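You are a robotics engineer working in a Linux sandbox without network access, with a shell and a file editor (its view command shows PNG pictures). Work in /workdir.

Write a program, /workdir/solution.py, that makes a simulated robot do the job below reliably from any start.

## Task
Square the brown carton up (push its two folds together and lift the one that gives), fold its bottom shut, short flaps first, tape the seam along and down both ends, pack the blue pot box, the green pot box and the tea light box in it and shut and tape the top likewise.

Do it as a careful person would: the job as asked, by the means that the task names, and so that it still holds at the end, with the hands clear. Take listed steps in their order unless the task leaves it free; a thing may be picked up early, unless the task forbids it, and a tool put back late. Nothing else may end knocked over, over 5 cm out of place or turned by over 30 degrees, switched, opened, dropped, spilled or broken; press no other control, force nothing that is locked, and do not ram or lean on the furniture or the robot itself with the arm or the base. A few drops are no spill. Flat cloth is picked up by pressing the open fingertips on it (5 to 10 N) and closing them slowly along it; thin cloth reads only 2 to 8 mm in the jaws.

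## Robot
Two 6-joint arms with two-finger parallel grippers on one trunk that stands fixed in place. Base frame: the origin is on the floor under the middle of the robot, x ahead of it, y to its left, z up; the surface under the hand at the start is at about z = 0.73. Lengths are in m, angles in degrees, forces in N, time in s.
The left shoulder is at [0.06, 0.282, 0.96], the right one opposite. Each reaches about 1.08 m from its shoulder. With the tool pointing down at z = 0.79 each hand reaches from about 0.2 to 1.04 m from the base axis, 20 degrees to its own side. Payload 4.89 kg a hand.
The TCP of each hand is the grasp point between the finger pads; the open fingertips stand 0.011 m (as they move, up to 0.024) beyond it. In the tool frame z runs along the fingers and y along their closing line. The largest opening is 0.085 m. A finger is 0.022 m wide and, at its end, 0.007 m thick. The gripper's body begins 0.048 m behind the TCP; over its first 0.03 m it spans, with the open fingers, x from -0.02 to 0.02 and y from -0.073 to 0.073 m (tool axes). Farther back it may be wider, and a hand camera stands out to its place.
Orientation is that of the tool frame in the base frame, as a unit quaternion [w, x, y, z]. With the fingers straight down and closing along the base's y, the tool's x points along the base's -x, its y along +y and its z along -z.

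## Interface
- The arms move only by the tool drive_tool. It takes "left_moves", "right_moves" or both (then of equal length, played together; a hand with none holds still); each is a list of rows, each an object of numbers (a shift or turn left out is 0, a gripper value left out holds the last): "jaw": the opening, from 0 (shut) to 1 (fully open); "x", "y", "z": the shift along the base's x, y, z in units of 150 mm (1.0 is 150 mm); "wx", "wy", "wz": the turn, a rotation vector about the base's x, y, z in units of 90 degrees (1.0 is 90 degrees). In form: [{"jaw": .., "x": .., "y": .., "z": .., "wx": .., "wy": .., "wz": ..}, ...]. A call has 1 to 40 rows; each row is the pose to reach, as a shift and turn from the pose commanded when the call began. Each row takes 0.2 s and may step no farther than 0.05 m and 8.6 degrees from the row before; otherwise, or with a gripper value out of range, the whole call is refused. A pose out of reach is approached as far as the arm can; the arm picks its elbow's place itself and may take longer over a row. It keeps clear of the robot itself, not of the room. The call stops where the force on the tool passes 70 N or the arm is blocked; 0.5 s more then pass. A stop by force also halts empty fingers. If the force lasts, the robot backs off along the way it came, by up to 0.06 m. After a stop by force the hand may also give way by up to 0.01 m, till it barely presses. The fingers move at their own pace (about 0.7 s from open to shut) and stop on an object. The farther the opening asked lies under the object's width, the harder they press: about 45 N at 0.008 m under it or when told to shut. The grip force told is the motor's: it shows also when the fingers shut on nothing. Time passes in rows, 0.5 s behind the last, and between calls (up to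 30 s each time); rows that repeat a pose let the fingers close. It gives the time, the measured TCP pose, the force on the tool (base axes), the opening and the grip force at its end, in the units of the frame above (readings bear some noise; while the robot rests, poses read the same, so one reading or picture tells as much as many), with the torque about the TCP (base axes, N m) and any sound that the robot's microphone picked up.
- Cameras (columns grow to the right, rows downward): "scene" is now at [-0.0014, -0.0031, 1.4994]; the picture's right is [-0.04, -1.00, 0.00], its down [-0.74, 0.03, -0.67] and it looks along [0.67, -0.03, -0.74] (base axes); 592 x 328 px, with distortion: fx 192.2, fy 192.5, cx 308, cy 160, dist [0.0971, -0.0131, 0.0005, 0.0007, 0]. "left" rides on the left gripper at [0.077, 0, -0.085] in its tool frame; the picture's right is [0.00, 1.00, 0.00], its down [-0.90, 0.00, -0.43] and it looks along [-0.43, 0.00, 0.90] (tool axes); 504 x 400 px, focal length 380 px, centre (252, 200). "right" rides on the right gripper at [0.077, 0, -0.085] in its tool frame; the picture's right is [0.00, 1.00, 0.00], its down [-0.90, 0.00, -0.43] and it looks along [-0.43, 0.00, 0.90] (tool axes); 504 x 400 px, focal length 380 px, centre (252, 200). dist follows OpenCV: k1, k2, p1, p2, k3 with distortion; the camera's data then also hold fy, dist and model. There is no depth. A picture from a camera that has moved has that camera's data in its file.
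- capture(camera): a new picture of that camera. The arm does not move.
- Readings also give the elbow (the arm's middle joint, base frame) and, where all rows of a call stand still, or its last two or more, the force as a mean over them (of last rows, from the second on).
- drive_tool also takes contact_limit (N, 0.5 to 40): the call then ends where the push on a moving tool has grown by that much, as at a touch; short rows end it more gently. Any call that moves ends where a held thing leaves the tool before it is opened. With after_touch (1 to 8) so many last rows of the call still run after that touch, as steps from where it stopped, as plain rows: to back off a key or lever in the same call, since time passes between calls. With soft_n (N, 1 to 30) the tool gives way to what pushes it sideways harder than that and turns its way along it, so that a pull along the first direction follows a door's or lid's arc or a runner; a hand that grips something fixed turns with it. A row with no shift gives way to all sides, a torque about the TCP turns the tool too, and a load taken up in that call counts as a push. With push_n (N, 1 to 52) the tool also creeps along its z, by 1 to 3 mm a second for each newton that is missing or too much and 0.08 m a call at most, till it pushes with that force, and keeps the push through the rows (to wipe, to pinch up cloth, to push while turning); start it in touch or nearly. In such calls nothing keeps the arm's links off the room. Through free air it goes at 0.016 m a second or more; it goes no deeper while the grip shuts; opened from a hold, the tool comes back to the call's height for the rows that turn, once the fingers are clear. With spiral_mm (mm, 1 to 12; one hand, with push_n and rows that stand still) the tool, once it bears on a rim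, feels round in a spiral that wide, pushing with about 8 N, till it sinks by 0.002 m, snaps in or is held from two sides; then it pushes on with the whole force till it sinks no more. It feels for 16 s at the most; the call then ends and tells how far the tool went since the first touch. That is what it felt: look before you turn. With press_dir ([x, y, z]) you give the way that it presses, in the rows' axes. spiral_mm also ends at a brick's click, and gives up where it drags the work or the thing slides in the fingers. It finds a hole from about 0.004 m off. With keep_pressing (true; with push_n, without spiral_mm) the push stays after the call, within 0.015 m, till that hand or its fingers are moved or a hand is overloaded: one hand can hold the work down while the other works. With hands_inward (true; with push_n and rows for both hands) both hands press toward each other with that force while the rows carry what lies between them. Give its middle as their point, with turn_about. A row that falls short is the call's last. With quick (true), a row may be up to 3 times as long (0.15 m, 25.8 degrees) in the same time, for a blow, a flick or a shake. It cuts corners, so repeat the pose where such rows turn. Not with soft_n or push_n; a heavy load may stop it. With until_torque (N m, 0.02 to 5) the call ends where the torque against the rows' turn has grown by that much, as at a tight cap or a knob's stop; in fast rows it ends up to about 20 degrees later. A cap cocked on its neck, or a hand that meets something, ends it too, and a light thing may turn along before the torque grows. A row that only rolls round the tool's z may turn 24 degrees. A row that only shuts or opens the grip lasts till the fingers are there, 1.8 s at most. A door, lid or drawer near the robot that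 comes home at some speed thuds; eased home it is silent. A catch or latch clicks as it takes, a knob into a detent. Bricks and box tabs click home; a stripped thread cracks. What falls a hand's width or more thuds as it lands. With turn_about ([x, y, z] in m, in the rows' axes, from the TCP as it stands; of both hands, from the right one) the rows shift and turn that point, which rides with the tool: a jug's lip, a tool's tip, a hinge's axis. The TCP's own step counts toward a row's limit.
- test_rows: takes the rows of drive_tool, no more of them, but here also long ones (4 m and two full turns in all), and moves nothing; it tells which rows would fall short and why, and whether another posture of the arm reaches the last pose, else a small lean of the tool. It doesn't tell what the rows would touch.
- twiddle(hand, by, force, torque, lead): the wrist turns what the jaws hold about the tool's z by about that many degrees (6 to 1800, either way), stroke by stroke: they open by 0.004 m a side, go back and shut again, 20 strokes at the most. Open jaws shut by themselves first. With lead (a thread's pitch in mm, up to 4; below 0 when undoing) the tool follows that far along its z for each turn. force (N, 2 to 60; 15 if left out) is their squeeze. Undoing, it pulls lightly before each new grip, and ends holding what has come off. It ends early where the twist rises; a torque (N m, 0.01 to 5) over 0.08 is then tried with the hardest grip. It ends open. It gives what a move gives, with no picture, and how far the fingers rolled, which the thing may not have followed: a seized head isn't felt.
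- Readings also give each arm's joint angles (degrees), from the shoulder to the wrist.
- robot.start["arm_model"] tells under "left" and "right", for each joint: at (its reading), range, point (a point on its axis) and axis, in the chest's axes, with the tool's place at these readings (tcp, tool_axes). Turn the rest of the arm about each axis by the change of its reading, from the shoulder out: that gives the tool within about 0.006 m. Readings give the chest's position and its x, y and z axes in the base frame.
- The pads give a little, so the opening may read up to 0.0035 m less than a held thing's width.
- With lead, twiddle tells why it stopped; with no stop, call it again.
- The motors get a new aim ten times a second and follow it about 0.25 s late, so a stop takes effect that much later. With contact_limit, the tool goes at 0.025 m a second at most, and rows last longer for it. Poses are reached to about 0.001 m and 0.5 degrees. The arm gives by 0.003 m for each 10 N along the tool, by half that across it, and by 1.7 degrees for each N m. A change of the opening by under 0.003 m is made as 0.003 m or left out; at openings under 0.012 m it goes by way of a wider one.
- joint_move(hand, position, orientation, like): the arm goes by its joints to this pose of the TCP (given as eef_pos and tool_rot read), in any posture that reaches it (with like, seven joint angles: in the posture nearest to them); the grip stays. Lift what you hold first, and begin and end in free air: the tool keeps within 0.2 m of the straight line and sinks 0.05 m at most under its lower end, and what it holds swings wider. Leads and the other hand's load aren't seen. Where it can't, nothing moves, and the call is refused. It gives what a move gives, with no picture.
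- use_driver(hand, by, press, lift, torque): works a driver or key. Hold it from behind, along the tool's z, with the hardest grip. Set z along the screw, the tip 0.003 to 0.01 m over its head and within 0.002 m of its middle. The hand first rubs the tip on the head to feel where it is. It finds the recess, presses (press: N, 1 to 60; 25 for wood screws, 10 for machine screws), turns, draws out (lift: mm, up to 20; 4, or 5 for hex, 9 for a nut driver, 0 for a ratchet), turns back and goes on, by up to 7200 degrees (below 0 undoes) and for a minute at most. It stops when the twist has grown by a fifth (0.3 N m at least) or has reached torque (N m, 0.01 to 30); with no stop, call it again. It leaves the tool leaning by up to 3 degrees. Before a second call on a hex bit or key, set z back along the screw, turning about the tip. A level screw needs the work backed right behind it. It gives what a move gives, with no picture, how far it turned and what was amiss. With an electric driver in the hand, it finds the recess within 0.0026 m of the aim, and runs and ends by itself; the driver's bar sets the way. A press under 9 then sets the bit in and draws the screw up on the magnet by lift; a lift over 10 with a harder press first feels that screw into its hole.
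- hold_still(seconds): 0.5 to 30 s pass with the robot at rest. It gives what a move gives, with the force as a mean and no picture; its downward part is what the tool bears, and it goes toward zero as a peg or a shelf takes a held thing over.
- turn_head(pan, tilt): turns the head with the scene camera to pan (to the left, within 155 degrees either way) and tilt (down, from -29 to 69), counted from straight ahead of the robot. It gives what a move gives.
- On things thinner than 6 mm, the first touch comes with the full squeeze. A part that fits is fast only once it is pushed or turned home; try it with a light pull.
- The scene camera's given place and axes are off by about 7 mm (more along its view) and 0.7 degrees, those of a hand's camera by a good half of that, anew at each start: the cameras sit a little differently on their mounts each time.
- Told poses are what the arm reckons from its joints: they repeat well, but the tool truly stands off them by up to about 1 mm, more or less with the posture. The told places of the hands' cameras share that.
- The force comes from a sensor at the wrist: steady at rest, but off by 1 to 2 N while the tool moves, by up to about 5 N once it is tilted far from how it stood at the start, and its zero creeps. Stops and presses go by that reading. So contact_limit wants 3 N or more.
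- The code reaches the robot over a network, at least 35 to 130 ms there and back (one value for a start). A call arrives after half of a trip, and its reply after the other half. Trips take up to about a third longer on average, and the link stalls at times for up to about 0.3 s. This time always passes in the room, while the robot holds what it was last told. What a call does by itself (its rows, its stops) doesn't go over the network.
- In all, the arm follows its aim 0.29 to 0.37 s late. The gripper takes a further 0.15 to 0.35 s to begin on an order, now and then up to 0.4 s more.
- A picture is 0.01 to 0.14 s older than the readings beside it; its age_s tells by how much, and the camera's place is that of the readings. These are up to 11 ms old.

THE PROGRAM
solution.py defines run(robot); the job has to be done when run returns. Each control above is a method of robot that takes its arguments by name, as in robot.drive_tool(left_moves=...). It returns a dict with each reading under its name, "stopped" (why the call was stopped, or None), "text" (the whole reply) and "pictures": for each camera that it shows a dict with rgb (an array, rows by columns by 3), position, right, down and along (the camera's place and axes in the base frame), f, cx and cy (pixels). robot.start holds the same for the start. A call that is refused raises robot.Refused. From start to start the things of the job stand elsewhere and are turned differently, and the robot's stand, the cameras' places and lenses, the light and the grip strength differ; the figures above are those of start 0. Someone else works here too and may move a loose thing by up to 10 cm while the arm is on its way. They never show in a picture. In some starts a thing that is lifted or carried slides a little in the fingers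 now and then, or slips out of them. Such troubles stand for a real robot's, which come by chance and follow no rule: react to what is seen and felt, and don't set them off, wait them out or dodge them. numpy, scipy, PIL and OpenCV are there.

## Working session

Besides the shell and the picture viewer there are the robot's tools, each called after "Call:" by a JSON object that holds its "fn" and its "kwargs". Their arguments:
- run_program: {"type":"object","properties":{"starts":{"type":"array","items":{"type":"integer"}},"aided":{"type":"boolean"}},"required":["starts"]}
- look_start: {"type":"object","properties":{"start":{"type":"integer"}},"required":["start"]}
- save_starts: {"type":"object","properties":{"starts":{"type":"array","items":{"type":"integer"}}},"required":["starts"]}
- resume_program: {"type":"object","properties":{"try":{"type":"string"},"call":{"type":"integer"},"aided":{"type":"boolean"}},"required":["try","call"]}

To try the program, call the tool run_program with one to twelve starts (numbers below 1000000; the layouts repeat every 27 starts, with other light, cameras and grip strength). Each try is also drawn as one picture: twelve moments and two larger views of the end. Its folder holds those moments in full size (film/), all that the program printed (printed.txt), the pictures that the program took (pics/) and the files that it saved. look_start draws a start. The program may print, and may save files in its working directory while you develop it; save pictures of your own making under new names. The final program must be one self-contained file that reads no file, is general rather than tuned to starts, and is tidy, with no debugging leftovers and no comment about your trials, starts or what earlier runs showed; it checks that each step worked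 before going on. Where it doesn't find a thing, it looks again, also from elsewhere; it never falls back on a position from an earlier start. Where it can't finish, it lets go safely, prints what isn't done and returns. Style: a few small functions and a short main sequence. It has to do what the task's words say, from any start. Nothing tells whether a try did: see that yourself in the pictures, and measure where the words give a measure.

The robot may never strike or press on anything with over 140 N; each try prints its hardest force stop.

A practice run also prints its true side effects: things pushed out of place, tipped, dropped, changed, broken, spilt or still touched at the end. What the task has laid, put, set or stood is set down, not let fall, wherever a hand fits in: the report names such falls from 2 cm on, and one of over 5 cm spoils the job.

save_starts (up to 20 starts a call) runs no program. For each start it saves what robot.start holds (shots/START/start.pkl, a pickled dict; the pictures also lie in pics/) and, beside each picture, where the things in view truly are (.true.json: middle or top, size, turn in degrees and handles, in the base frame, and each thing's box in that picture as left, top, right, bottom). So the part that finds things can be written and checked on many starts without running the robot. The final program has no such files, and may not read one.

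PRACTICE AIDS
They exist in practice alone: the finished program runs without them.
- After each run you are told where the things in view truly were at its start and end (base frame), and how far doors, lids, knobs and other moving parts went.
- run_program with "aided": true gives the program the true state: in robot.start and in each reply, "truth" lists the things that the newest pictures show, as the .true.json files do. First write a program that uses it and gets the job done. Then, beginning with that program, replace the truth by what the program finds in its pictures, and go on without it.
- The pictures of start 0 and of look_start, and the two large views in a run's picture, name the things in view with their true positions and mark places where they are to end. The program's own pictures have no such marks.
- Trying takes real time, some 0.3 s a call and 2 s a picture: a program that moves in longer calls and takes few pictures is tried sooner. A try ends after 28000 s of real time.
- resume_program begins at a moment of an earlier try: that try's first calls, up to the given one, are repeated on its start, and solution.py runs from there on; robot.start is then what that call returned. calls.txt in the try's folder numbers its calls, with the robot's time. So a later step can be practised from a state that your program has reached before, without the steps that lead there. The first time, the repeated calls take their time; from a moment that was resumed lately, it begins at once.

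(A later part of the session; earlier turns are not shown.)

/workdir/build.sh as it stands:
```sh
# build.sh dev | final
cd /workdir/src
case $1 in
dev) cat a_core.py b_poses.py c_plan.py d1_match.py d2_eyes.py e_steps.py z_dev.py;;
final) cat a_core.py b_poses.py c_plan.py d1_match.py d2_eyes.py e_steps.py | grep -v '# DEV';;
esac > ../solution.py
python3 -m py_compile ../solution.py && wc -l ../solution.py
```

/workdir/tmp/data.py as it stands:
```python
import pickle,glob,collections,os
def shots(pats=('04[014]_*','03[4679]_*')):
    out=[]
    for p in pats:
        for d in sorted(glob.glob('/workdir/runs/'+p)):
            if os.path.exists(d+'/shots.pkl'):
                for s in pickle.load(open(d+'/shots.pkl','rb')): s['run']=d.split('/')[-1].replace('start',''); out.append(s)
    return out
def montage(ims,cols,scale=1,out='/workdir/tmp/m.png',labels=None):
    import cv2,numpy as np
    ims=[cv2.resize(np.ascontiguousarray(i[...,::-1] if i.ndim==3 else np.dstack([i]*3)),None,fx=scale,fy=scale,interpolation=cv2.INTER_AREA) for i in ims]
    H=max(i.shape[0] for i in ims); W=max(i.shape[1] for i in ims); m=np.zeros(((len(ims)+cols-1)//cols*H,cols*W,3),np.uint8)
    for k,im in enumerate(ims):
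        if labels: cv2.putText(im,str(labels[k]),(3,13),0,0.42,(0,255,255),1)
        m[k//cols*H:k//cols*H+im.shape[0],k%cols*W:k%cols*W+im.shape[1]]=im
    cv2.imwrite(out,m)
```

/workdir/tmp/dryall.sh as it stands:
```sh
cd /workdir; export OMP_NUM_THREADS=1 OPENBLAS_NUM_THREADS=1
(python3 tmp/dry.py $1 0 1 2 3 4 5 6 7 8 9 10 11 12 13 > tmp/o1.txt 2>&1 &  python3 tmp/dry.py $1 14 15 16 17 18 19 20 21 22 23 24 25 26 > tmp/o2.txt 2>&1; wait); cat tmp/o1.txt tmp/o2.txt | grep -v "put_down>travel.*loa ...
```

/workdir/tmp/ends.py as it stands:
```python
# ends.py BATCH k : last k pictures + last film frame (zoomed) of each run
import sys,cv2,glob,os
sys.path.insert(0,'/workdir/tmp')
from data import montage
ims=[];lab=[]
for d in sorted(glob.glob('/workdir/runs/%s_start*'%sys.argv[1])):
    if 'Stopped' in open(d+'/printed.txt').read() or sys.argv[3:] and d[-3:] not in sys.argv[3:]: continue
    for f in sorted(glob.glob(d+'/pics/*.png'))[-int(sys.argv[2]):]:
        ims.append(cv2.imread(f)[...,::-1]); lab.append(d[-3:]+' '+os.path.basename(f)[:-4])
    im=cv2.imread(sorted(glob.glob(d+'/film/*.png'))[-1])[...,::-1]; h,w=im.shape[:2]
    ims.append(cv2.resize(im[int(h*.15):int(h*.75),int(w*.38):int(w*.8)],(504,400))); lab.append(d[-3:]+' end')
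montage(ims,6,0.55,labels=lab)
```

View /workdir/tmp/m.png

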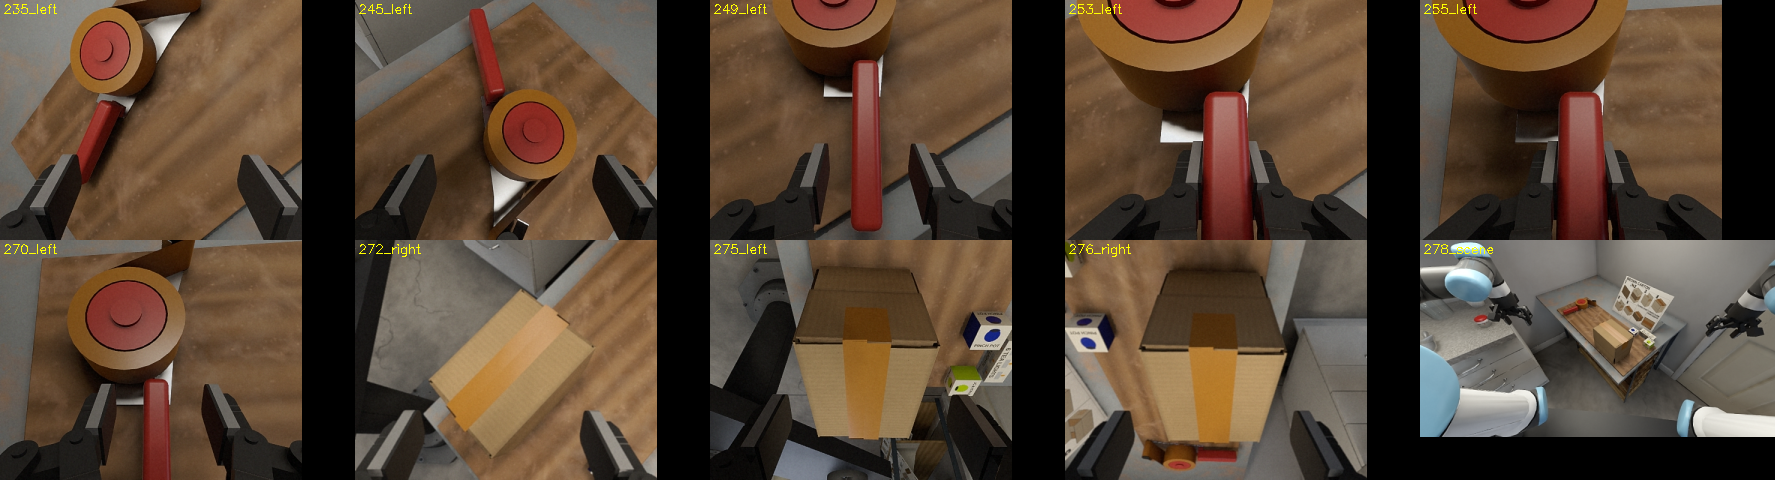

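```bash
cd /workdir; export OMP_NUM_THREADS=1 OPENBLAS_NUM_THREADS=1; bash tmp/dryall.sh | grep -v load-knuckle | cut -c1-160 | tail -30; bash build.sh final; grep -c DEV solution.py; python3 -m pyflakes solution.py 2>/dev/null; awk 'length>145' solution.py | wc -l; cp solution.py old/solution_067.py; rm -rf old/src_067; cp -r src old/src_067
```

```text
start 0 calls 405 pics 63 sim 788 s cpu 19 
start 1 calls 403 pics 63 sim 777 s cpu 19 
start 2 calls 356 pics 54 sim 694 s cpu 17 
start 3 calls 335 pics 50 sim 650 s cpu 14 
      grip tea light box 5 right lean 25 room 0.025
start 4 calls 353 pics 54 sim 689 s cpu 12 
start 5 calls 334 pics 50 sim 649 s cpu 11 
start 6 calls 356 pics 54 sim 697 s cpu 32 
      route ['persist', 'tape', 'start_tape'] 4.8 s 7 178 135 top 1.11 elbow 100
start 7 calls 335 pics 50 sim 649 s cpu 47 
start 8 calls 335 pics 50 sim 655 s cpu 16 
start 9 calls 375 pics 58 sim 720 s cpu 19 
start 10 calls 374 pics 58 sim 721 s cpu 25 
start 11 calls 393 pics 62 sim 765 s cpu 18 
start 12 calls 375 pics 58 sim 727 s cpu 17 
start 13 calls 335 pics 50 sim 651 s cpu 9 
start 14 calls 335 pics 50 sim 652 s cpu 11 
start 15 calls 335 pics 50 sim 653 s cpu 11 
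start 16 calls 355 pics 54 sim 690 s cpu 13 
start 17 calls 355 pics 54 sim 686 s cpu 19 
start 18 calls 337 pics 50 sim 654 s cpu 12 
start 19 calls 377 pics 58 sim 730 s cpu 13 
start 20 calls 358 pics 54 sim 700 s cpu 14 
start 21 calls 375 pics 58 sim 717 s cpu 14 
start 22 calls 355 pics 54 sim 684 s cpu 22 
      route ['persist', 'tape', 'start_tape'] 4.3 s 6 177 136 top 1.07 elbow 100
start 23 calls 355 pics 54 sim 687 s cpu 35 
start 24 calls 336 pics 50 sim 658 s cpu 20 
start 25 calls 342 pics 51 sim 665 s cpu 15 
start 26 calls 356 pics 54 sim 700 s cpu 23 
1579 ../solution.py
0
2
```

Call:
{"fn": "run_program", "kwargs": {"starts": [197,198,199,200,201,202,203,204,205,206,207,208]}}

```text
start 197: the program ran to its end; ended at 870 s after 385 calls; force stops 0; side effects: none; picture: runs/067_start197/film.png
truly, at the start (base frame, m): brown carton middle [0.677, 0.162, 0.744], turned -134.0 degrees; blue pot box middle [0.5, -0.238, 0.763], turned 87.0 degrees; brown carton inside top [0.645, 0.193, 0.815], turned -134.0 degrees; green pot box middle [0.332, -0.094, 0.763], turned -43.0 degrees; tea light box middle [0.338, 0.056, 0.756], turned 59.0 degrees; brown carton right top flap middle [0.618, -0.018, 0.746], turned to -0.0 degrees (shut 90.0, open 0.0); brown carton back top flap middle [0.642, 0.001, 0.753], turned to 0.0 degrees (shut 90.0, open 0.0); brown carton left bottom flap middle [0.639, 0.241, 0.75], turned to 0.0 degrees (shut 90.0, open 0.0); brown carton right wall middle [0.559, 0.04, 0.746], turned to 2.0 degrees (shut 90.0, open 0.0); red tape gun middle [0.846, 0.324, 0.771], turned -49.0 degrees; brown carton front bottom flap middle [0.615, 0.222, 0.744], turned to 0.0 degrees (shut 90.0, open 0.0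); brown carton back wall middle [0.58, 0.061, 0.753], turned to 178.0 degrees (shut 90.0, open 0.0); carton leaflet middle [0.828, -0.162, 0.863], turned -135.0 degrees; brown carton left wall middle [0.698, 0.183, 0.75], turned to 2.0 degrees (shut 90.0, open 0.0); brown carton right bottom flap middle [0.5, 0.097, 0.746], turned to -0.0 degrees (shut 90.0, open 0.0); brown carton back bottom flap middle [0.518, 0.121, 0.753], turned to 0.0 degrees (shut 90.0, open 0.0)
truly, at the end (base frame, m): brown carton middle [0.631, 0.073, 0.794], turned -133.0 degrees; brown carton back top flap middle [0.549, 0.142, 0.845], turned to 90.6 degrees (shut 90.0, open 0.0); brown carton back wall middle [0.523, 0.167, 0.794], turned to 92.6 degrees (shut 90.0, open 0.0); brown carton left top flap middle [0.624, 0.167, 0.834], turned to 100.8 degrees (shut 90.0, open 0.0); brown carton left wall middle [0.647, 0.194, 0.794], turned to 87.4 degrees (shut 90.0, open 0.0); brown carton front top flap middle [0.605, 0.097, 0.845], turned to 90.6 degrees (shut 90.0, open 0.0); brown carton right top flap middle [0.53, 0.072, 0.834], turned to 100.8 degrees (shut 90.0, open 0.0)
truly, parts that move: brown carton right top flap turns from 90 (shut) to 0 (open) degrees: -0 at the start, -0 to 172 on the way, 100.8 at the end; brown carton back top flap turns from 90 (shut) to 0 (open) degrees: 0 at the start, -99.7 to 90.7 on the way, 90.6 at the end; brown carton left bottom flap turns from 90 (shut) to 0 (open) degrees: 0 at the start, 0 to 172 on the way, 96.2 at the end; brown carton right wall turns from 90 (shut) to 0 (open) degrees: 2 at the start, 2 to 135 on the way, 87.4 at the end; brown carton front bottom flap turns from 90 (shut) to 0 (open) degrees: 0 at the start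, 0 to 90.6 on the way, 90.1 at the end; brown carton back wall turns from 90 (shut) to 0 (open) degrees: 178 at the start, 45 to 178 on the way, 92.6 at the end; brown carton left wall turns from 90 (shut) to 0 (open) degrees: 2 at the start, 2 to 135 on the way, 87.4 at the end; brown carton right bottom flap turns from 90 (shut) to 0 (open) degrees: -0 at the start, -0 to 172 on the way, 99.7 at the end
Looking again: the green pot box was missed.
Looking again: the green pot box slipped out of the fingers.
Looking again: the tape gun slipped out of the fingers.

start 198: the program ran to its end; ended at 872 s after 405 calls; force stops 0; side effects: none; picture: runs/067_start198/film.png
truly, at the start (base frame, m): brown carton middle [0.702, 0.211, 0.744], turned -134.0 degrees; blue pot box middle [0.523, -0.052, 0.763], turned 35.0 degrees; brown carton inside top [0.67, 0.242, 0.815], turned -134.0 degrees; green pot box middle [0.61, -0.097, 0.763], turned 66.0 degrees; tea light box middle [0.461, -0.005, 0.76], turned -141.0 degrees; brown carton right top flap middle [0.642, 0.032, 0.746], turned to -0.0 degrees (shut 90.0, open 0.0); brown carton back top flap middle [0.666, 0.051, 0.753], turned to 0.0 degrees (shut 90.0, open 0.0); brown carton right wall middle [0.583, 0.09, 0.746], turned to 2.0 degrees (shut 90.0, open 0.0); brown carton back wall middle [0.604, 0.111, 0.753], turned to 178.0 degrees (shut 90.0, open 0.0); brown carton left bottom flap middle [0.664, 0.29, 0.75], turned to 0.0 degrees (shut 90.0, open 0.0); carton leaflet middle [0.899, -0.08, 0.863], turned -124.0 degrees; brown carton front bottom flap middle [0.64, 0.272, 0.744], turned to 0.0 degrees (shut 90.0, open 0.0); red tape gun middle [0.872, 0.372, 0.771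], turned -49.0 degrees; packing board middle [0.66, 0.154, 0.736], turned -134.0 degrees; brown carton left wall middle [0.723, 0.233, 0.75], turned to 2.0 degrees (shut 90.0, open 0.0); brown carton back bottom flap middle [0.542, 0.172, 0.753], turned to 0.0 degrees (shut 90.0, open 0.0)
truly, at the end (base frame, m): brown carton middle [0.638, 0.092, 0.794], turned -131.0 degrees; brown carton back top flap middle [0.554, 0.16, 0.845], turned to 90.8 degrees (shut 90.0, open 0.0); brown carton back wall middle [0.527, 0.184, 0.794], turned to 91.8 degrees (shut 90.0, open 0.0); brown carton left top flap middle [0.627, 0.188, 0.834], turned to 100.8 degrees (shut 90.0, open 0.0); brown carton left wall middle [0.65, 0.215, 0.794], turned to 88.2 degrees (shut 90.0, open 0.0); brown carton front top flap middle [0.611, 0.116, 0.845], turned to 90.8 degrees (shut 90.0, open 0.0); brown carton right top flap middle [0.538, 0.089, 0.834], turned to 100.9 degrees (shut 90.0, open 0.0)
truly, parts that move: brown carton right top flap turns from 90 (shut) to 0 (open) degrees: -0 at the start, -0 to 172 on the way, 100.9 at the end; brown carton back top flap turns from 90 (shut) to 0 (open) degrees: 0 at the start, -98.8 to 90.8 on the way, 90.8 at the end; brown carton right wall turns from 90 (shut) to 0 (open) degrees: 2 at the start, 2 to 135 on the way, 88.2 at the end; brown carton back wall turns from 90 (shut) to 0 (open) degrees: 178 at the start, 45 to 178 on the way, 91.8 at the end; brown carton left bottom flap turns from 90 (shut) to 0 (open) degrees: 0 at the start, 0 to 172 on the way, 93.9 at the end; brown carton front bottom flap turns from 90 (shut) to 0 (open) degrees: 0 at the start, 0 to 90.8 on the way, 90.1 at the end; brown carton left wall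 turns from 90 (shut) to 0 (open) degrees: 2 at the start, 2 to 135 on the way, 88.2 at the end; brown carton back bottom flap turns from 90 (shut) to 0 (open) degrees: 0 at the start, 0 to 90.8 on the way, 90.1 at the end

start 199: the program ran to its end; ended at 887 s after 401 calls; force stops 0; side effects: none; picture: runs/067_start199/film.png
truly, at the start (base frame, m): blue pot box middle [0.613, -0.173, 0.759], turned -110.0 degrees; brown carton inside top [0.727, 0.296, 0.815], turned -133.0 degrees; green pot box middle [0.431, 0.116, 0.763], turned -144.0 degrees; tea light box middle [0.448, -0.001, 0.76], turned -143.0 degrees; carton leaflet middle [0.916, -0.085, 0.863], turned -144.0 degrees; brown carton right top flap middle [0.704, 0.085, 0.746], turned to -0.0 degrees (shut 90.0, open 0.0); brown carton back top flap middle [0.728, 0.104, 0.753], turned to 0.0 degrees (shut 90.0, open 0.0); brown carton back bottom flap middle [0.601, 0.222, 0.753], turned to 0.0 degrees (shut 90.0, open 0.0); brown carton right wall middle [0.644, 0.141, 0.746], turned to 2.0 degrees (shut 90.0, open 0.0); brown carton front bottom flap middle [0.696, 0.324, 0.744], turned to 0.0 degrees (shut 90.0, open 0.0); brown carton left bottom flap middle [0.72, 0.344, 0.75], turned to 0.0 degrees (shut 90.0, open 0.0); brown carton back wall middle [0.664, 0.163, 0.753], turned to 178.0 degrees (shut 90.0, open 0.0); slotted kiln shelf middle [0.626, -0.18, 0.598], turned -135.0 degrees; brown carton left wall middle [0.78, 0.288, 0.75], turned to 2.0 degrees (shut 90.0, open 0.0); packing board middle [0.719, 0.207, 0.736], turned -133.0 degrees
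truly, at the end (base frame, m): brown carton middle [0.623, 0.087, 0.794], turned -131.0 degrees; brown carton back top flap middle [0.538, 0.154, 0.845], turned to 90.6 degrees (shut 90.0, open 0.0); brown carton back wall middle [0.512, 0.177, 0.794], turned to 92.6 degrees (shut 90.0, open 0.0); brown carton left top flap middle [0.613, 0.181, 0.835], turned to 100.3 degrees (shut 90.0, open 0.0); brown carton left wall middle [0.635, 0.209, 0.794], turned to 87.4 degrees (shut 90.0, open 0.0); brown carton front top flap middle [0.597, 0.111, 0.845], turned to 90.6 degrees (shut 90.0, open 0.0); brown carton right top flap middle [0.522, 0.083, 0.834], turned to 101.0 degrees (shut 90.0, open 0.0)
truly, parts that move: brown carton right top flap turns from 90 (shut) to 0 (open) degrees: -0 at the start, -0 to 172 on the way, 101 at the end; brown carton back top flap turns from 90 (shut) to 0 (open) degrees: 0 at the start, -100.4 to 90.7 on the way, 90.6 at the end; brown carton back bottom flap turns from 90 (shut) to 0 (open) degrees: 0 at the start, 0 to 90.6 on the way, 90.1 at the end; brown carton right wall turns from 90 (shut) to 0 (open) degrees: 2 at the start, 2 to 135 on the way, 87.4 at the end; brown carton front bottom flap turns from 90 (shut) to 0 (open) degrees: 0 at the start, 0 to 90.7 on the way, 90.1 at the end; brown carton left bottom flap turns from 90 (shut) to 0 (open) degrees: 0 at the start, 0 to 172 on the way, 99.8 at the end; brown carton back wall turns from 90 (shut) to 0 (open) degrees: 178 at the start, 45 to 178 on the way, 92.6 at the end; brown carton left wall turns from 90 (shut) to 0 (open) degrees: 2 at the start, 2 to 135 on the way, 87.4 at the end

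start 200: the program ran to its end; ended at 916 s after 396 calls; force stops 0; side effects: none; picture: runs/067_start200/film.png
truly, at the start (base frame, m): blue pot box middle [0.485, 0.034, 0.763], turned -1.0 degrees; brown carton inside top [0.647, 0.296, 0.815], turned -130.0 degrees; green pot box middle [0.481, -0.125, 0.763], turned 161.0 degrees; tea light box middle [0.38, 0.083, 0.759], turned 18.0 degrees; brown carton right top flap middle [0.635, 0.084, 0.746], turned to -0.0 degrees (shut 90.0, open 0.0); brown carton back top flap middle [0.657, 0.105, 0.753], turned to 0.0 degrees (shut 90.0, open 0.0); brown carton right wall middle [0.572, 0.137, 0.746], turned to 2.0 degrees (shut 90.0, open 0.0); brown carton back wall middle [0.591, 0.16, 0.753], turned to 178.0 degrees (shut 90.0, open 0.0); brown carton right bottom flap middle [0.509, 0.19, 0.746], turned to -0.0 degrees (shut 90.0, open 0.0); brown carton front bottom flap middle [0.615, 0.323, 0.744], turned to 0.0 degrees (shut 90.0, open 0.0); brown carton left bottom flap middle [0.637, 0.343, 0.75], turned to 0.0 degrees (shut 90.0, open 0.0); brown carton back bottom flap middle [0.525, 0.216, 0.753], turned to 0.0 degrees (shut 90.0, open 0.0); packing board middle [0.719, 0.186, 0.736], turned -134.0 degrees; brown carton left wall middle [0.701, 0.29, 0.75], turned to 2.0 degrees (shut 90.0, open 0.0); brown carton front top flap middle [0.747, 0.212, 0.744], turned to 0.0 degrees (shut 90.0, open 0.0); brown carton left top flap middle [0.764, 0.237, 0.75], turned to 0.0 degrees (shut 90.0, open 0.0)
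truly, at the end (base frame, m): brown carton middle [0.592, 0.023, 0.794], turned -134.0 degrees; brown carton back top flap middle [0.512, 0.095, 0.844], turned to 91.1 degrees (shut 90.0, open 0.0); brown carton left top flap middle [0.586, 0.119, 0.834], turned to 101.3 degrees (shut 90.0, open 0.0); brown carton back wall middle [0.487, 0.12, 0.794], turned to 91.3 degrees (shut 90.0, open 0.0); brown carton left wall middle [0.61, 0.145, 0.794], turned to 88.7 degrees (shut 90.0, open 0.0)
truly, parts that move: brown carton right top flap turns from 90 (shut) to 0 (open) degrees: -0 at the start, -0 to 172 on the way, 105.1 at the end; brown carton back top flap turns from 90 (shut) to 0 (open) degrees: 0 at the start, -98.7 to 91.1 on the way, 91.1 at the end; brown carton right wall turns from 90 (shut) to 0 (open) degrees: 2 at the start, 2 to 135 on the way, 88.7 at the end; brown carton back wall turns from 90 (shut) to 0 (open) degrees: 178 at the start, 45 to 178 on the way, 91.3 at the end; brown carton right bottom flap turns from 90 (shut) to 0 (open) degrees: -0 at the start, -0 to 172 on the way, 98.4 at the end; brown carton front bottom flap turns from 90 (shut) to 0 (open) degrees: 0 at the start, 0 to 91.1 on the way, 90.3 at the end; brown carton left bottom flap turns from 90 (shut) to 0 (open) degrees: 0 at the start, 0 to 172 on the way, 98.1 at the end; brown carton back bottom flap turns from 90 (shut) to 0 (open) degrees: 0 at the start, 0 to 90.9 on the way, 90.3 at the end

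start 201: the program ran to its end; ended at 917 s after 402 calls; force stops 0; side effects: none; picture: runs/067_start201/film.png
truly, at the start (base frame, m): blue pot box middle [0.685, -0.178, 0.763], turned -57.0 degrees; brown carton inside top [0.781, 0.204, 0.815], turned -135.0 degrees; green pot box middle [0.494, 0.066, 0.763], turned 91.0 degrees; tea light box middle [0.44, -0.077, 0.76], turned 159.0 degrees; brown carton right top flap middle [0.75, -0.006, 0.746], turned to -0.0 degrees (shut 90.0, open 0.0); brown carton left bottom flap middle [0.776, 0.252, 0.75], turned to 0.0 degrees (shut 90.0, open 0.0); brown carton front bottom flap middle [0.752, 0.234, 0.744], turned to 0.0 degrees (shut 90.0, open 0.0); brown carton right wall middle [0.692, 0.052, 0.746], turned to 2.0 degrees (shut 90.0, open 0.0); brown carton back top flap middle [0.774, 0.013, 0.753], turned to 0.0 degrees (shut 90.0, open 0.0); brown carton back bottom flap middle [0.653, 0.135, 0.753], turned to 0.0 degrees (shut 90.0, open 0.0); brown carton back wall middle [0.714, 0.074, 0.753], turned to 178.0 degrees (shut 90.0, open 0.0); brown carton right bottom flap middle [0.634, 0.111, 0.746], turned to -0.0 degrees (shut 90.0, open 0.0); brown carton left wall middle [0.834, 0.194, 0.75], turned to 2.0 degrees (shut 90.0, open 0.0); carton leaflet middle [0.947, -0.207, 0.863], turned -149.0 degrees; packing board middle [0.77, 0.116, 0.736], turned -135.0 degrees
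truly, at the end (base frame, m): brown carton middle [0.577, -0.053, 0.794], turned -143.0 degrees
truly, parts that move: brown carton right top flap turns from 90 (shut) to 0 (open) degrees: -0 at the start, -0 to 172 on the way, 100.9 at the end; brown carton left bottom flap turns from 90 (shut) to 0 (open) degrees: 0 at the start, 0 to 172 on the way, 100.3 at the end; brown carton front bottom flap turns from 90 (shut) to 0 (open) degrees: 0 at the start, 0 to 90.7 on the way, 90.1 at the end; brown carton right wall turns from 90 (shut) to 0 (open) degrees: 2 at the start, 2 to 135 on the way, 87.4 at the end; brown carton back top flap turns from 90 (shut) to 0 (open) degrees: 0 at the start, -100.9 to 90.7 on the way, 90.6 at the end; brown carton back bottom flap turns from 90 (shut) to 0 (open) degrees: 0 at the start, 0 to 90.6 on the way, 90.1 at the end; brown carton back wall turns from 90 (shut) to 0 (open) degrees: 178 at the start, 45 to 178 on the way, 92.6 at the end; brown carton right bottom flap turns from 90 (shut) to 0 (open) degrees: -0 at the start, -0 to 172 on the way, 96.6 at the end

start 202: the program ran to its end; ended at 784 s after 354 calls; force stops 0; side effects: none; picture: runs/067_start202/film.png
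truly, at the start (base frame, m): blue pot box middle [0.286, -0.004, 0.763], turned -50.0 degrees; brown carton inside top [0.634, 0.206, 0.815], turned -134.0 degrees; green pot box middle [0.552, -0.173, 0.763], turned -22.0 degrees; tea light box middle [0.367, -0.13, 0.76], turned -86.0 degrees; carton leaflet middle [0.831, -0.179, 0.863], turned -127.0 degrees; brown carton back top flap middle [0.632, 0.015, 0.753], turned to 0.0 degrees (shut 90.0, open 0.0); brown carton left bottom flap middle [0.628, 0.254, 0.75], turned to 0.0 degrees (shut 90.0, open 0.0); brown carton front bottom flap middle [0.604, 0.235, 0.744], turned to 0.0 degrees (shut 90.0, open 0.0); brown carton left wall middle [0.687, 0.197, 0.75], turned to 2.0 degrees (shut 90.0, open 0.0); brown carton back bottom flap middle [0.507, 0.134, 0.753], turned to 0.0 degrees (shut 90.0, open 0.0); brown carton back wall middle [0.57, 0.074, 0.753], turned to 178.0 degrees (shut 90.0, open 0.0); brown carton front top flap middle [0.729, 0.116, 0.744], turned to 0.0 degrees (shut 90.0, open 0.0); packing board middle [0.625, 0.118, 0.736], turned -134.0 degrees; red tape gun middle [0.834, 0.338, 0.771], turned -49.0 degrees; brown carton left top flap middle [0.747, 0.14, 0.75], turned to 0.0 degrees (shut 90.0, open 0.0)
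truly, at the end (base frame, m): brown carton middle [0.626, 0.077, 0.794], turned -133.0 degrees; brown carton back top flap middle [0.546, 0.149, 0.844], turned to 91.1 degrees (shut 90.0, open 0.0); brown carton back wall middle [0.52, 0.173, 0.794], turned to 91.0 degrees (shut 90.0, open 0.0); brown carton left top flap middle [0.619, 0.174, 0.834], turned to 101.0 degrees (shut 90.0, open 0.0); brown carton left wall middle [0.643, 0.2, 0.794], turned to 89.0 degrees (shut 90.0, open 0.0); brown carton front top flap middle [0.6, 0.101, 0.844], turned to 90.9 degrees (shut 90.0, open 0.0); brown carton right top flap middle [0.527, 0.076, 0.832], turned to 104.9 degrees (shut 90.0, open 0.0)
truly, parts that move: brown carton back top flap turns from 90 (shut) to 0 (open) degrees: 0 at the start, -99.7 to 91.2 on the way, 91.1 at the end; brown carton left bottom flap turns from 90 (shut) to 0 (open) degrees: 0 at the start, 0 to 172 on the way, 95.7 at the end; brown carton front bottom flap turns from 90 (shut) to 0 (open) degrees: 0 at the start, 0 to 91.2 on the way, 90.4 at the end; brown carton left wall turns from 90 (shut) to 0 (open) degrees: 2 at the start, 2 to 135 on the way, 89 at the end; brown carton back bottom flap turns from 90 (shut) to 0 (open) degrees: 0 at the start, 0 to 91 on the way, 90.4 at the end; brown carton back wall turns from 90 (shut) to 0 (open) degrees: 178 at the start, 45 to 178 on the way, 91 at the end; brown carton front top flap turns from 90 (shut) to 0 (open) degrees: 0 at the start, -98.7 to 90.9 on the way, 90.9 at the end; brown carton left top flap turns from 90 (shut) to 0 (open) degrees: 0 at the start, 0 to 172 on the way, 101 at the end

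start 203: the program ran to its end; ended at 797 s after 360 calls; force stops 0; side effects: none; picture: runs/067_start203/film.png
truly, at the start (base frame, m): brown carton middle [0.666, 0.148, 0.744], turned -112.0 degrees; blue pot box middle [0.407, -0.205, 0.763], turned 103.0 degrees; brown carton inside top [0.625, 0.164, 0.815], turned -112.0 degrees; green pot box middle [0.312, -0.027, 0.76], turned 39.0 degrees; tea light box middle [0.401, -0.111, 0.76], turned -135.0 degrees; carton leaflet middle [0.863, -0.188, 0.863], turned -127.0 degrees; brown carton left bottom flap middle [0.601, 0.206, 0.75], turned to 0.0 degrees (shut 90.0, open 0.0); brown carton front bottom flap middle [0.586, 0.179, 0.744], turned to 0.0 degrees (shut 90.0, open 0.0); brown carton right top flap middle [0.68, -0.041, 0.746], turned to -0.0 degrees (shut 90.0, open 0.0); brown carton left wall middle [0.677, 0.176, 0.75], turned to 2.0 degrees (shut 90.0, open 0.0); brown carton back top flap middle [0.695, -0.014, 0.753], turned to 0.0 degrees (shut 90.0, open 0.0); brown carton right wall middle [0.603, -0.011, 0.746], turned to 2.0 degrees (shut 90.0, open 0.0); brown carton back wall middle [0.615, 0.018, 0.753], turned to 178.0 degrees (shut 90.0, open 0.0); brown carton back bottom flap middle [0.534, 0.049, 0.753], turned to 0.0 degrees (shut 90.0, open 0.0); brown carton left top flap middle [0.754, 0.145, 0.75], turned to 0.0 degrees (shut 90.0, open 0.0); packing board middle [0.653, 0.056, 0.736], turned -136.0 degrees
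truly, at the end (base frame, m): brown carton middle [0.65, -0.001, 0.794], turned -134.0 degrees; brown carton back wall middle [0.543, 0.095, 0.794], turned to 92.6 degrees (shut 90.0, open 0.0); brown carton back top flap middle [0.568, 0.07, 0.845], turned to 90.6 degrees (shut 90.0, open 0.0)
truly, parts that move: brown carton left bottom flap turns from 90 (shut) to 0 (open) degrees: 0 at the start, 0 to 172 on the way, 96.4 at the end; brown carton front bottom flap turns from 90 (shut) to 0 (open) degrees: 0 at the start, 0 to 90.7 on the way, 90.1 at the end; brown carton right top flap turns from 90 (shut) to 0 (open) degrees: -0 at the start, -0 to 172 on the way, 100.9 at the end; brown carton left wall turns from 90 (shut) to 0 (open) degrees: 2 at the start, 2 to 135 on the way, 87.4 at the end; brown carton back top flap turns from 90 (shut) to 0 (open) degrees: 0 at the start, -97.9 to 90.7 on the way, 90.6 at the end; brown carton right wall turns from 90 (shut) to 0 (open) degrees: 2 at the start, 2 to 135 on the way, 87.4 at the end; brown carton back wall turns from 90 (shut) to 0 (open) degrees: 178 at the start, 45 to 178 on the way, 92.6 at the end; brown carton back bottom flap turns from 90 (shut) to 0 (open) degrees: 0 at the start, 0 to 90.7 on the way, 90.1 at the end

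start 204: the program ran to its end; ended at 803 s after 371 calls; force stops 0; side effects: none; picture: runs/067_start204/film.png
truly, at the start (base frame, m): brown carton middle [0.735, 0.176, 0.744], turned -136.0 degrees; blue pot box middle [0.576, -0.217, 0.763], turned 35.0 degrees; brown carton inside top [0.704, 0.208, 0.815], turned -136.0 degrees; green pot box middle [0.588, -0.11, 0.763], turned 92.0 degrees; tea light box middle [0.409, -0.107, 0.76], turned -112.0 degrees; brown carton left bottom flap middle [0.699, 0.256, 0.75], turned to 0.0 degrees (shut 90.0, open 0.0); brown carton front bottom flap middle [0.675, 0.238, 0.744], turned to 0.0 degrees (shut 90.0, open 0.0); brown carton back bottom flap middle [0.575, 0.14, 0.753], turned to 0.0 degrees (shut 90.0, open 0.0); brown carton left wall middle [0.757, 0.197, 0.75], turned to 2.0 degrees (shut 90.0, open 0.0); packing board middle [0.692, 0.12, 0.736], turned -136.0 degrees; brown carton back wall middle [0.635, 0.079, 0.753], turned to 178.0 degrees (shut 90.0, open 0.0); brown carton right wall middle [0.613, 0.057, 0.746], turned to 2.0 degrees (shut 90.0, open 0.0); brown carton left top flap middle [0.814, 0.138, 0.75], turned to 0.0 degrees (shut 90.0, open 0.0); brown carton front top flap middle [0.795, 0.114, 0.744], turned to 0.0 degrees (shut 90.0, open 0.0); brown carton back top flap middle [0.695, 0.017, 0.753], turned to 0.0 degrees (shut 90.0, open 0.0); red tape gun middle [0.908, 0.333, 0.771], turned -51.0 degrees
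truly, at the end (base frame, m): brown carton middle [0.661, 0.058, 0.794], turned -134.0 degrees; brown carton back top flap middle [0.579, 0.129, 0.845], turned to 90.6 degrees (shut 90.0, open 0.0); brown carton back wall middle [0.553, 0.154, 0.794], turned to 92.5 degrees (shut 90.0, open 0.0); brown carton left top flap middle [0.655, 0.153, 0.835], turned to 100.3 degrees (shut 90.0, open 0.0); brown carton left wall middle [0.678, 0.179, 0.794], turned to 87.5 degrees (shut 90.0, open 0.0)
truly, parts that move: brown carton left bottom flap turns from 90 (shut) to 0 (open) degrees: 0 at the start, 0 to 172 on the way, 95.6 at the end; brown carton front bottom flap turns from 90 (shut) to 0 (open) degrees: 0 at the start, 0 to 90.6 on the way, 90.1 at the end; brown carton back bottom flap turns from 90 (shut) to 0 (open) degrees: 0 at the start, 0 to 90.7 on the way, 90.1 at the end; brown carton left wall turns from 90 (shut) to 0 (open) degrees: 2 at the start, 2 to 135 on the way, 87.5 at the end; brown carton back wall turns from 90 (shut) to 0 (open) degrees: 178 at the start, 45 to 178 on the way, 92.5 at the end; brown carton right wall turns from 90 (shut) to 0 (open) degrees: 2 at the start, 2 to 135 on the way, 87.5 at the end; brown carton left top flap turns from 90 (shut) to 0 (open) degrees: 0 at the start, 0 to 172 on the way, 100.3 at the end; brown carton front top flap turns from 90 (shut) to 0 (open) degrees: 0 at the start, -99.7 to 90.6 on the way, 90.6 at the end

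start 205: the program ran to its end; ended at 847 s after 386 calls; force stops 0; side effects: none; picture: runs/067_start205/film.png
truly, at the start (base frame, m): brown carton middle [0.75, 0.167, 0.744], turned -134.0 degrees; blue pot box middle [0.485, -0.163, 0.763], turned 98.0 degrees; brown carton inside top [0.718, 0.198, 0.815], turned -134.0 degrees; green pot box middle [0.536, -0.266, 0.763], turned 73.0 degrees; tea light box middle [0.449, 0.006, 0.76], turned 79.0 degrees; brown carton left bottom flap middle [0.712, 0.246, 0.75], turned to 0.0 degrees (shut 90.0, open 0.0); brown carton front bottom flap middle [0.688, 0.227, 0.744], turned to 0.0 degrees (shut 90.0, open 0.0); brown carton left wall middle [0.771, 0.189, 0.75], turned to 2.0 degrees (shut 90.0, open 0.0); brown carton back bottom flap middle [0.59, 0.127, 0.753], turned to 0.0 degrees (shut 90.0, open 0.0); carton leaflet middle [0.939, -0.134, 0.863], turned -129.0 degrees; packing board middle [0.708, 0.11, 0.736], turned -134.0 degrees; red tape gun middle [0.919, 0.328, 0.771], turned -49.0 degrees; brown carton back wall middle [0.652, 0.067, 0.753], turned to 178.0 degrees (shut 90.0, open 0.0); brown carton left top flap middle [0.83, 0.131, 0.75], turned to 0.0 degrees (shut 90.0, open 0.0); brown carton right top flap middle [0.69, -0.012, 0.746], turned to -0.0 degrees (shut 90.0, open 0.0); brown carton back top flap middle [0.714, 0.007, 0.753], turned to 0.0 degrees (shut 90.0, open 0.0)
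truly, at the end (base frame, m): brown carton middle [0.647, 0.031, 0.794], turned -134.0 degrees; brown carton back top flap middle [0.567, 0.103, 0.845], turned to 90.7 degrees (shut 90.0, open 0.0); brown carton back wall middle [0.541, 0.128, 0.794], turned to 91.9 degrees (shut 90.0, open 0.0); brown carton left top flap middle [0.641, 0.126, 0.835], turned to 100.4 degrees (shut 90.0, open 0.0); brown carton left wall middle [0.665, 0.152, 0.794], turned to 88.1 degrees (shut 90.0, open 0.0)
truly, parts that move: brown carton left bottom flap turns from 90 (shut) to 0 (open) degrees: 0 at the start, 0 to 172 on the way, 96.1 at the end; brown carton front bottom flap turns from 90 (shut) to 0 (open) degrees: 0 at the start, 0 to 90.7 on the way, 90.1 at the end; brown carton left wall turns from 90 (shut) to 0 (open) degrees: 2 at the start, 2 to 135 on the way, 88.1 at the end; brown carton back bottom flap turns from 90 (shut) to 0 (open) degrees: 0 at the start, 0 to 90.8 on the way, 90.1 at the end; brown carton back wall turns from 90 (shut) to 0 (open) degrees: 178 at the start, 45 to 178 on the way, 91.9 at the end; brown carton left top flap turns from 90 (shut) to 0 (open) degrees: 0 at the start, 0 to 172 on the way, 100.4 at the end; brown carton right top flap turns from 90 (shut) to 0 (open) degrees: -0 at the start, -0 to 172 on the way, 100.8 at the end; brown carton back top flap turns from 90 (shut) to 0 (open) degrees: 0 at the start, -101.2 to 90.8 on the way, 90.7 at the end

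start 206: the program ran to its end; ended at 857 s after 381 calls; force stops 0; side effects: none; picture: runs/067_start206/film.png
truly, at the start (base frame, m): blue pot box middle [0.682, -0.169, 0.763], turned 38.0 degrees; brown carton inside top [0.718, 0.168, 0.815], turned -128.0 degrees; green pot box middle [0.569, -0.239, 0.763], turned 9.0 degrees; tea light box middle [0.486, -0.024, 0.76], turned 140.0 degrees; brown carton left bottom flap middle [0.707, 0.215, 0.75], turned to 0.0 degrees (shut 90.0, open 0.0); brown carton front bottom flap middle [0.685, 0.194, 0.744], turned to 0.0 degrees (shut 90.0, open 0.0); brown carton back bottom flap middle [0.6, 0.083, 0.753], turned to 0.0 degrees (shut 90.0, open 0.0); brown carton left wall middle [0.772, 0.165, 0.75], turned to 2.0 degrees (shut 90.0, open 0.0); brown carton back wall middle [0.668, 0.03, 0.753], turned to 178.0 degrees (shut 90.0, open 0.0); packing board middle [0.742, 0.087, 0.736], turned -137.0 degrees; brown carton right wall middle [0.65, 0.006, 0.746], turned to 2.0 degrees (shut 90.0, open 0.0); brown carton left top flap middle [0.837, 0.115, 0.75], turned to 0.0 degrees (shut 90.0, open 0.0); brown carton front top flap middle [0.822, 0.088, 0.744], turned to 0.0 degrees (shut 90.0, open 0.0); brown carton right top flap middle [0.715, -0.044, 0.746], turned to -0.0 degrees (shut 90.0, open 0.0); brown carton back top flap middle [0.736, -0.022, 0.753], turned to 0.0 degrees (shut 90.0, open 0.0)
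truly, at the end (base frame, m): brown carton middle [0.622, -0.056, 0.794], turned -137.0 degrees
truly, parts that move: brown carton left bottom flap turns from 90 (shut) to 0 (open) degrees: 0 at the start, 0 to 172 on the way, 97.5 at the end; brown carton front bottom flap turns from 90 (shut) to 0 (open) degrees: 0 at the start, 0 to 90.9 on the way, 90.2 at the end; brown carton back bottom flap turns from 90 (shut) to 0 (open) degrees: 0 at the start, 0 to 90.8 on the way, 90.2 at the end; brown carton left wall turns from 90 (shut) to 0 (open) degrees: 2 at the start, 2 to 135 on the way, 88.1 at the end; brown carton back wall turns from 90 (shut) to 0 (open) degrees: 178 at the start, 45 to 178 on the way, 91.9 at the end; brown carton right wall turns from 90 (shut) to 0 (open) degrees: 2 at the start, 2 to 135 on the way, 88.1 at the end; brown carton left top flap turns from 90 (shut) to 0 (open) degrees: 0 at the start, 0 to 172 on the way, 100.7 at the end; brown carton front top flap turns from 90 (shut) to 0 (open) degrees: 0 at the start, -100.9 to 90.8 on the way, 90.7 at the end
Looking again: the tape gun slipped out of the fingers.

start 207: the program ran to its end; ended at 820 s after 376 calls; force stops 0; side effects: none; picture: runs/067_start207/film.png
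truly, at the start (base frame, m): blue pot box middle [0.436, -0.062, 0.763], turned 141.0 degrees; brown carton inside top [0.636, 0.216, 0.815], turned -135.0 degrees; green pot box middle [0.415, -0.212, 0.763], turned -34.0 degrees; tea light box middle [0.323, -0.022, 0.76], turned -26.0 degrees; brown carton left bottom flap middle [0.631, 0.264, 0.75], turned to 0.0 degrees (shut 90.0, open 0.0); brown carton front bottom flap middle [0.606, 0.246, 0.744], turned to 0.0 degrees (shut 90.0, open 0.0); brown carton back bottom flap middle [0.507, 0.147, 0.753], turned to 0.0 degrees (shut 90.0, open 0.0); brown carton right top flap middle [0.605, 0.006, 0.746], turned to -0.0 degrees (shut 90.0, open 0.0); brown carton left wall middle [0.689, 0.206, 0.75], turned to 2.0 degrees (shut 90.0, open 0.0); brown carton back top flap middle [0.629, 0.025, 0.753], turned to 0.0 degrees (shut 90.0, open 0.0); carton leaflet middle [0.827, -0.212, 0.863], turned -132.0 degrees; brown carton right wall middle [0.547, 0.064, 0.746], turned to 2.0 degrees (shut 90.0, open 0.0); packing board middle [0.625, 0.128, 0.736], turned -135.0 degrees; brown carton back wall middle [0.568, 0.086, 0.753], turned to 178.0 degrees (shut 90.0, open 0.0); brown carton left top flap middle [0.747, 0.147, 0.75], turned to 0.0 degrees (shut 90.0, open 0.0); brown carton front top flap middle [0.728, 0.123, 0.744], turned to 0.0 degrees (shut 90.0, open 0.0)
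truly, at the end (base frame, m): brown carton middle [0.627, 0.088, 0.794], turned -135.0 degrees; brown carton back top flap middle [0.549, 0.162, 0.844], turned to 91.1 degrees (shut 90.0, open 0.0); brown carton back wall middle [0.523, 0.188, 0.794], turned to 91.0 degrees (shut 90.0, open 0.0); brown carton left top flap middle [0.623, 0.185, 0.834], turned to 101.1 degrees (shut 90.0, open 0.0); brown carton left wall middle [0.647, 0.21, 0.794], turned to 89.0 degrees (shut 90.0, open 0.0); brown carton front top flap middle [0.601, 0.113, 0.844], turned to 90.9 degrees (shut 90.0, open 0.0); brown carton right top flap middle [0.527, 0.09, 0.832], turned to 104.8 degrees (shut 90.0, open 0.0)
truly, parts that move: brown carton left bottom flap turns from 90 (shut) to 0 (open) degrees: 0 at the start, 0 to 172 on the way, 95.6 at the end; brown carton front bottom flap turns from 90 (shut) to 0 (open) degrees: 0 at the start, 0 to 91.2 on the way, 90.4 at the end; brown carton back bottom flap turns from 90 (shut) to 0 (open) degrees: 0 at the start, 0 to 91 on the way, 90.5 at the end; brown carton right top flap turns from 90 (shut) to 0 (open) degrees: -0 at the start, -0 to 172 on the way, 104.8 at the end; brown carton left wall turns from 90 (shut) to 0 (open) degrees: 2 at the start, 2 to 135 on the way, 89 at the end; brown carton back top flap turns from 90 (shut) to 0 (open) degrees: 0 at the start, -98.3 to 91.2 on the way, 91.1 at the end; brown carton right wall turns from 90 (shut) to 0 (open) degrees: 2 at the start, 2 to 135 on the way, 89 at the end; brown carton back wall turns from 90 (shut) to 0 (open) degrees: 178 at the start, 45 to 178 on the way, 91 at the end
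Looking again: the blue pot box was missed.

start 208: the program ran to its end; ended at 889 s after 404 calls; force stops 0; side effects: none; picture: runs/067_start208/film.png
truly, at the start (base frame, m): brown carton middle [0.66, 0.179, 0.744], turned -124.0 degrees; blue pot box middle [0.55, -0.119, 0.763], turned 21.0 degrees; brown carton inside top [0.623, 0.204, 0.815], turned -124.0 degrees; green pot box middle [0.358, -0.199, 0.763], turned -37.0 degrees; tea light box middle [0.388, -0.046, 0.76], turned 23.0 degrees; brown carton right top flap middle [0.632, -0.008, 0.746], turned to -0.0 degrees (shut 90.0, open 0.0); brown carton right wall middle [0.564, 0.039, 0.746], turned to 2.0 degrees (shut 90.0, open 0.0); brown carton back top flap middle [0.652, 0.015, 0.753], turned to 0.0 degrees (shut 90.0, open 0.0); brown carton left bottom flap middle [0.609, 0.25, 0.75], turned to 0.0 degrees (shut 90.0, open 0.0); brown carton back wall middle [0.581, 0.064, 0.753], turned to 178.0 degrees (shut 90.0, open 0.0); brown carton front bottom flap middle [0.589, 0.228, 0.744], turned to 0.0 degrees (shut 90.0, open 0.0); brown carton left wall middle [0.677, 0.204, 0.75], turned to 2.0 degrees (shut 90.0, open 0.0); brown carton right bottom flap middle [0.496, 0.085, 0.746], turned to -0.0 degrees (shut 90.0, open 0.0); packing board middle [0.644, 0.055, 0.736], turned -133.0 degrees; brown carton back bottom flap middle [0.51, 0.112, 0.753], turned to 0.0 degrees (shut 90.0, open 0.0); carton leaflet middle [0.798, -0.28, 0.863], turned -133.0 degrees
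truly, at the end (base frame, m): brown carton middle [0.63, 0.052, 0.794], turned -133.0 degrees; brown carton back top flap middle [0.55, 0.124, 0.844], turned to 91.2 degrees (shut 90.0, open 0.0); brown carton back wall middle [0.524, 0.149, 0.794], turned to 90.5 degrees (shut 90.0, open 0.0); brown carton left top flap middle [0.622, 0.149, 0.834], turned to 101.4 degrees (shut 90.0, open 0.0); brown carton left wall middle [0.646, 0.175, 0.794], turned to 89.5 degrees (shut 90.0, open 0.0)
truly, parts that move: brown carton right top flap turns from 90 (shut) to 0 (open) degrees: -0 at the start, -0 to 172 on the way, 103.4 at the end; brown carton right wall turns from 90 (shut) to 0 (open) degrees: 2 at the start, 2 to 135 on the way, 89.5 at the end; brown carton back top flap turns from 90 (shut) to 0 (open) degrees: 0 at the start, -99.6 to 91.2 on the way, 91.2 at the end; brown carton left bottom flap turns from 90 (shut) to 0 (open) degrees: 0 at the start, 0 to 172 on the way, 97.3 at the end; brown carton back wall turns from 90 (shut) to 0 (open) degrees: 178 at the start, 45 to 178 on the way, 90.5 at the end; brown carton front bottom flap turns from 90 (shut) to 0 (open) degrees: 0 at the start, 0 to 91.2 on the way, 90.5 at the end; brown carton left wall turns from 90 (shut) to 0 (open) degrees: 2 at the start, 2 to 135 on the way, 89.5 at the end; brown carton right bottom flap turns from 90 (shut) to 0 (open) degrees: -0 at the start, -0 to 172 on the way, 99.5 at the end
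```

```bash
cd /workdir; export OMP_NUM_THREADS=1 OPENBLAS_NUM_THREADS=1
python3 tmp/ends.py 067 3; cp tmp/m.png tmp/m1.png
cat > tmp/mid.py <<'EOF'
# mid.py BATCH : bottom-tape end checks, and the look into the packed carton, of each run
import sys,cv2,glob,os
sys.path.insert(0,'/workdir/tmp')
from data import montage
ims=[];lab=[]
for d in sorted(glob.glob('/workdir/runs/%s_start*'%sys.argv[1])):
    fs=sorted(glob.glob(d+'/pics/*.png')); num=[int(os.path.basename(f)[:3]) for f in fs]
    pairs=[i for i in range(3,len(fs)-1) if num[i+1]==num[i]+1 and fs[i].endswith('left.png') and fs[i+1].endswith('right.png')]
    bottom,packed=pairs[-6],pairs[-3]
    for i in (bottom,bottom+1,packed-1):
        ims.append(cv2.imread(fs[i])[...,::-1]); lab.append(d[-3:]+' '+os.path.basename(fs[i])[:-4])
montage(ims,9,0.42,labels=lab)
EOF
python3 tmp/mid.py 067; cp tmp/m.png tmp/m2.png
```

```text
(no output)
```

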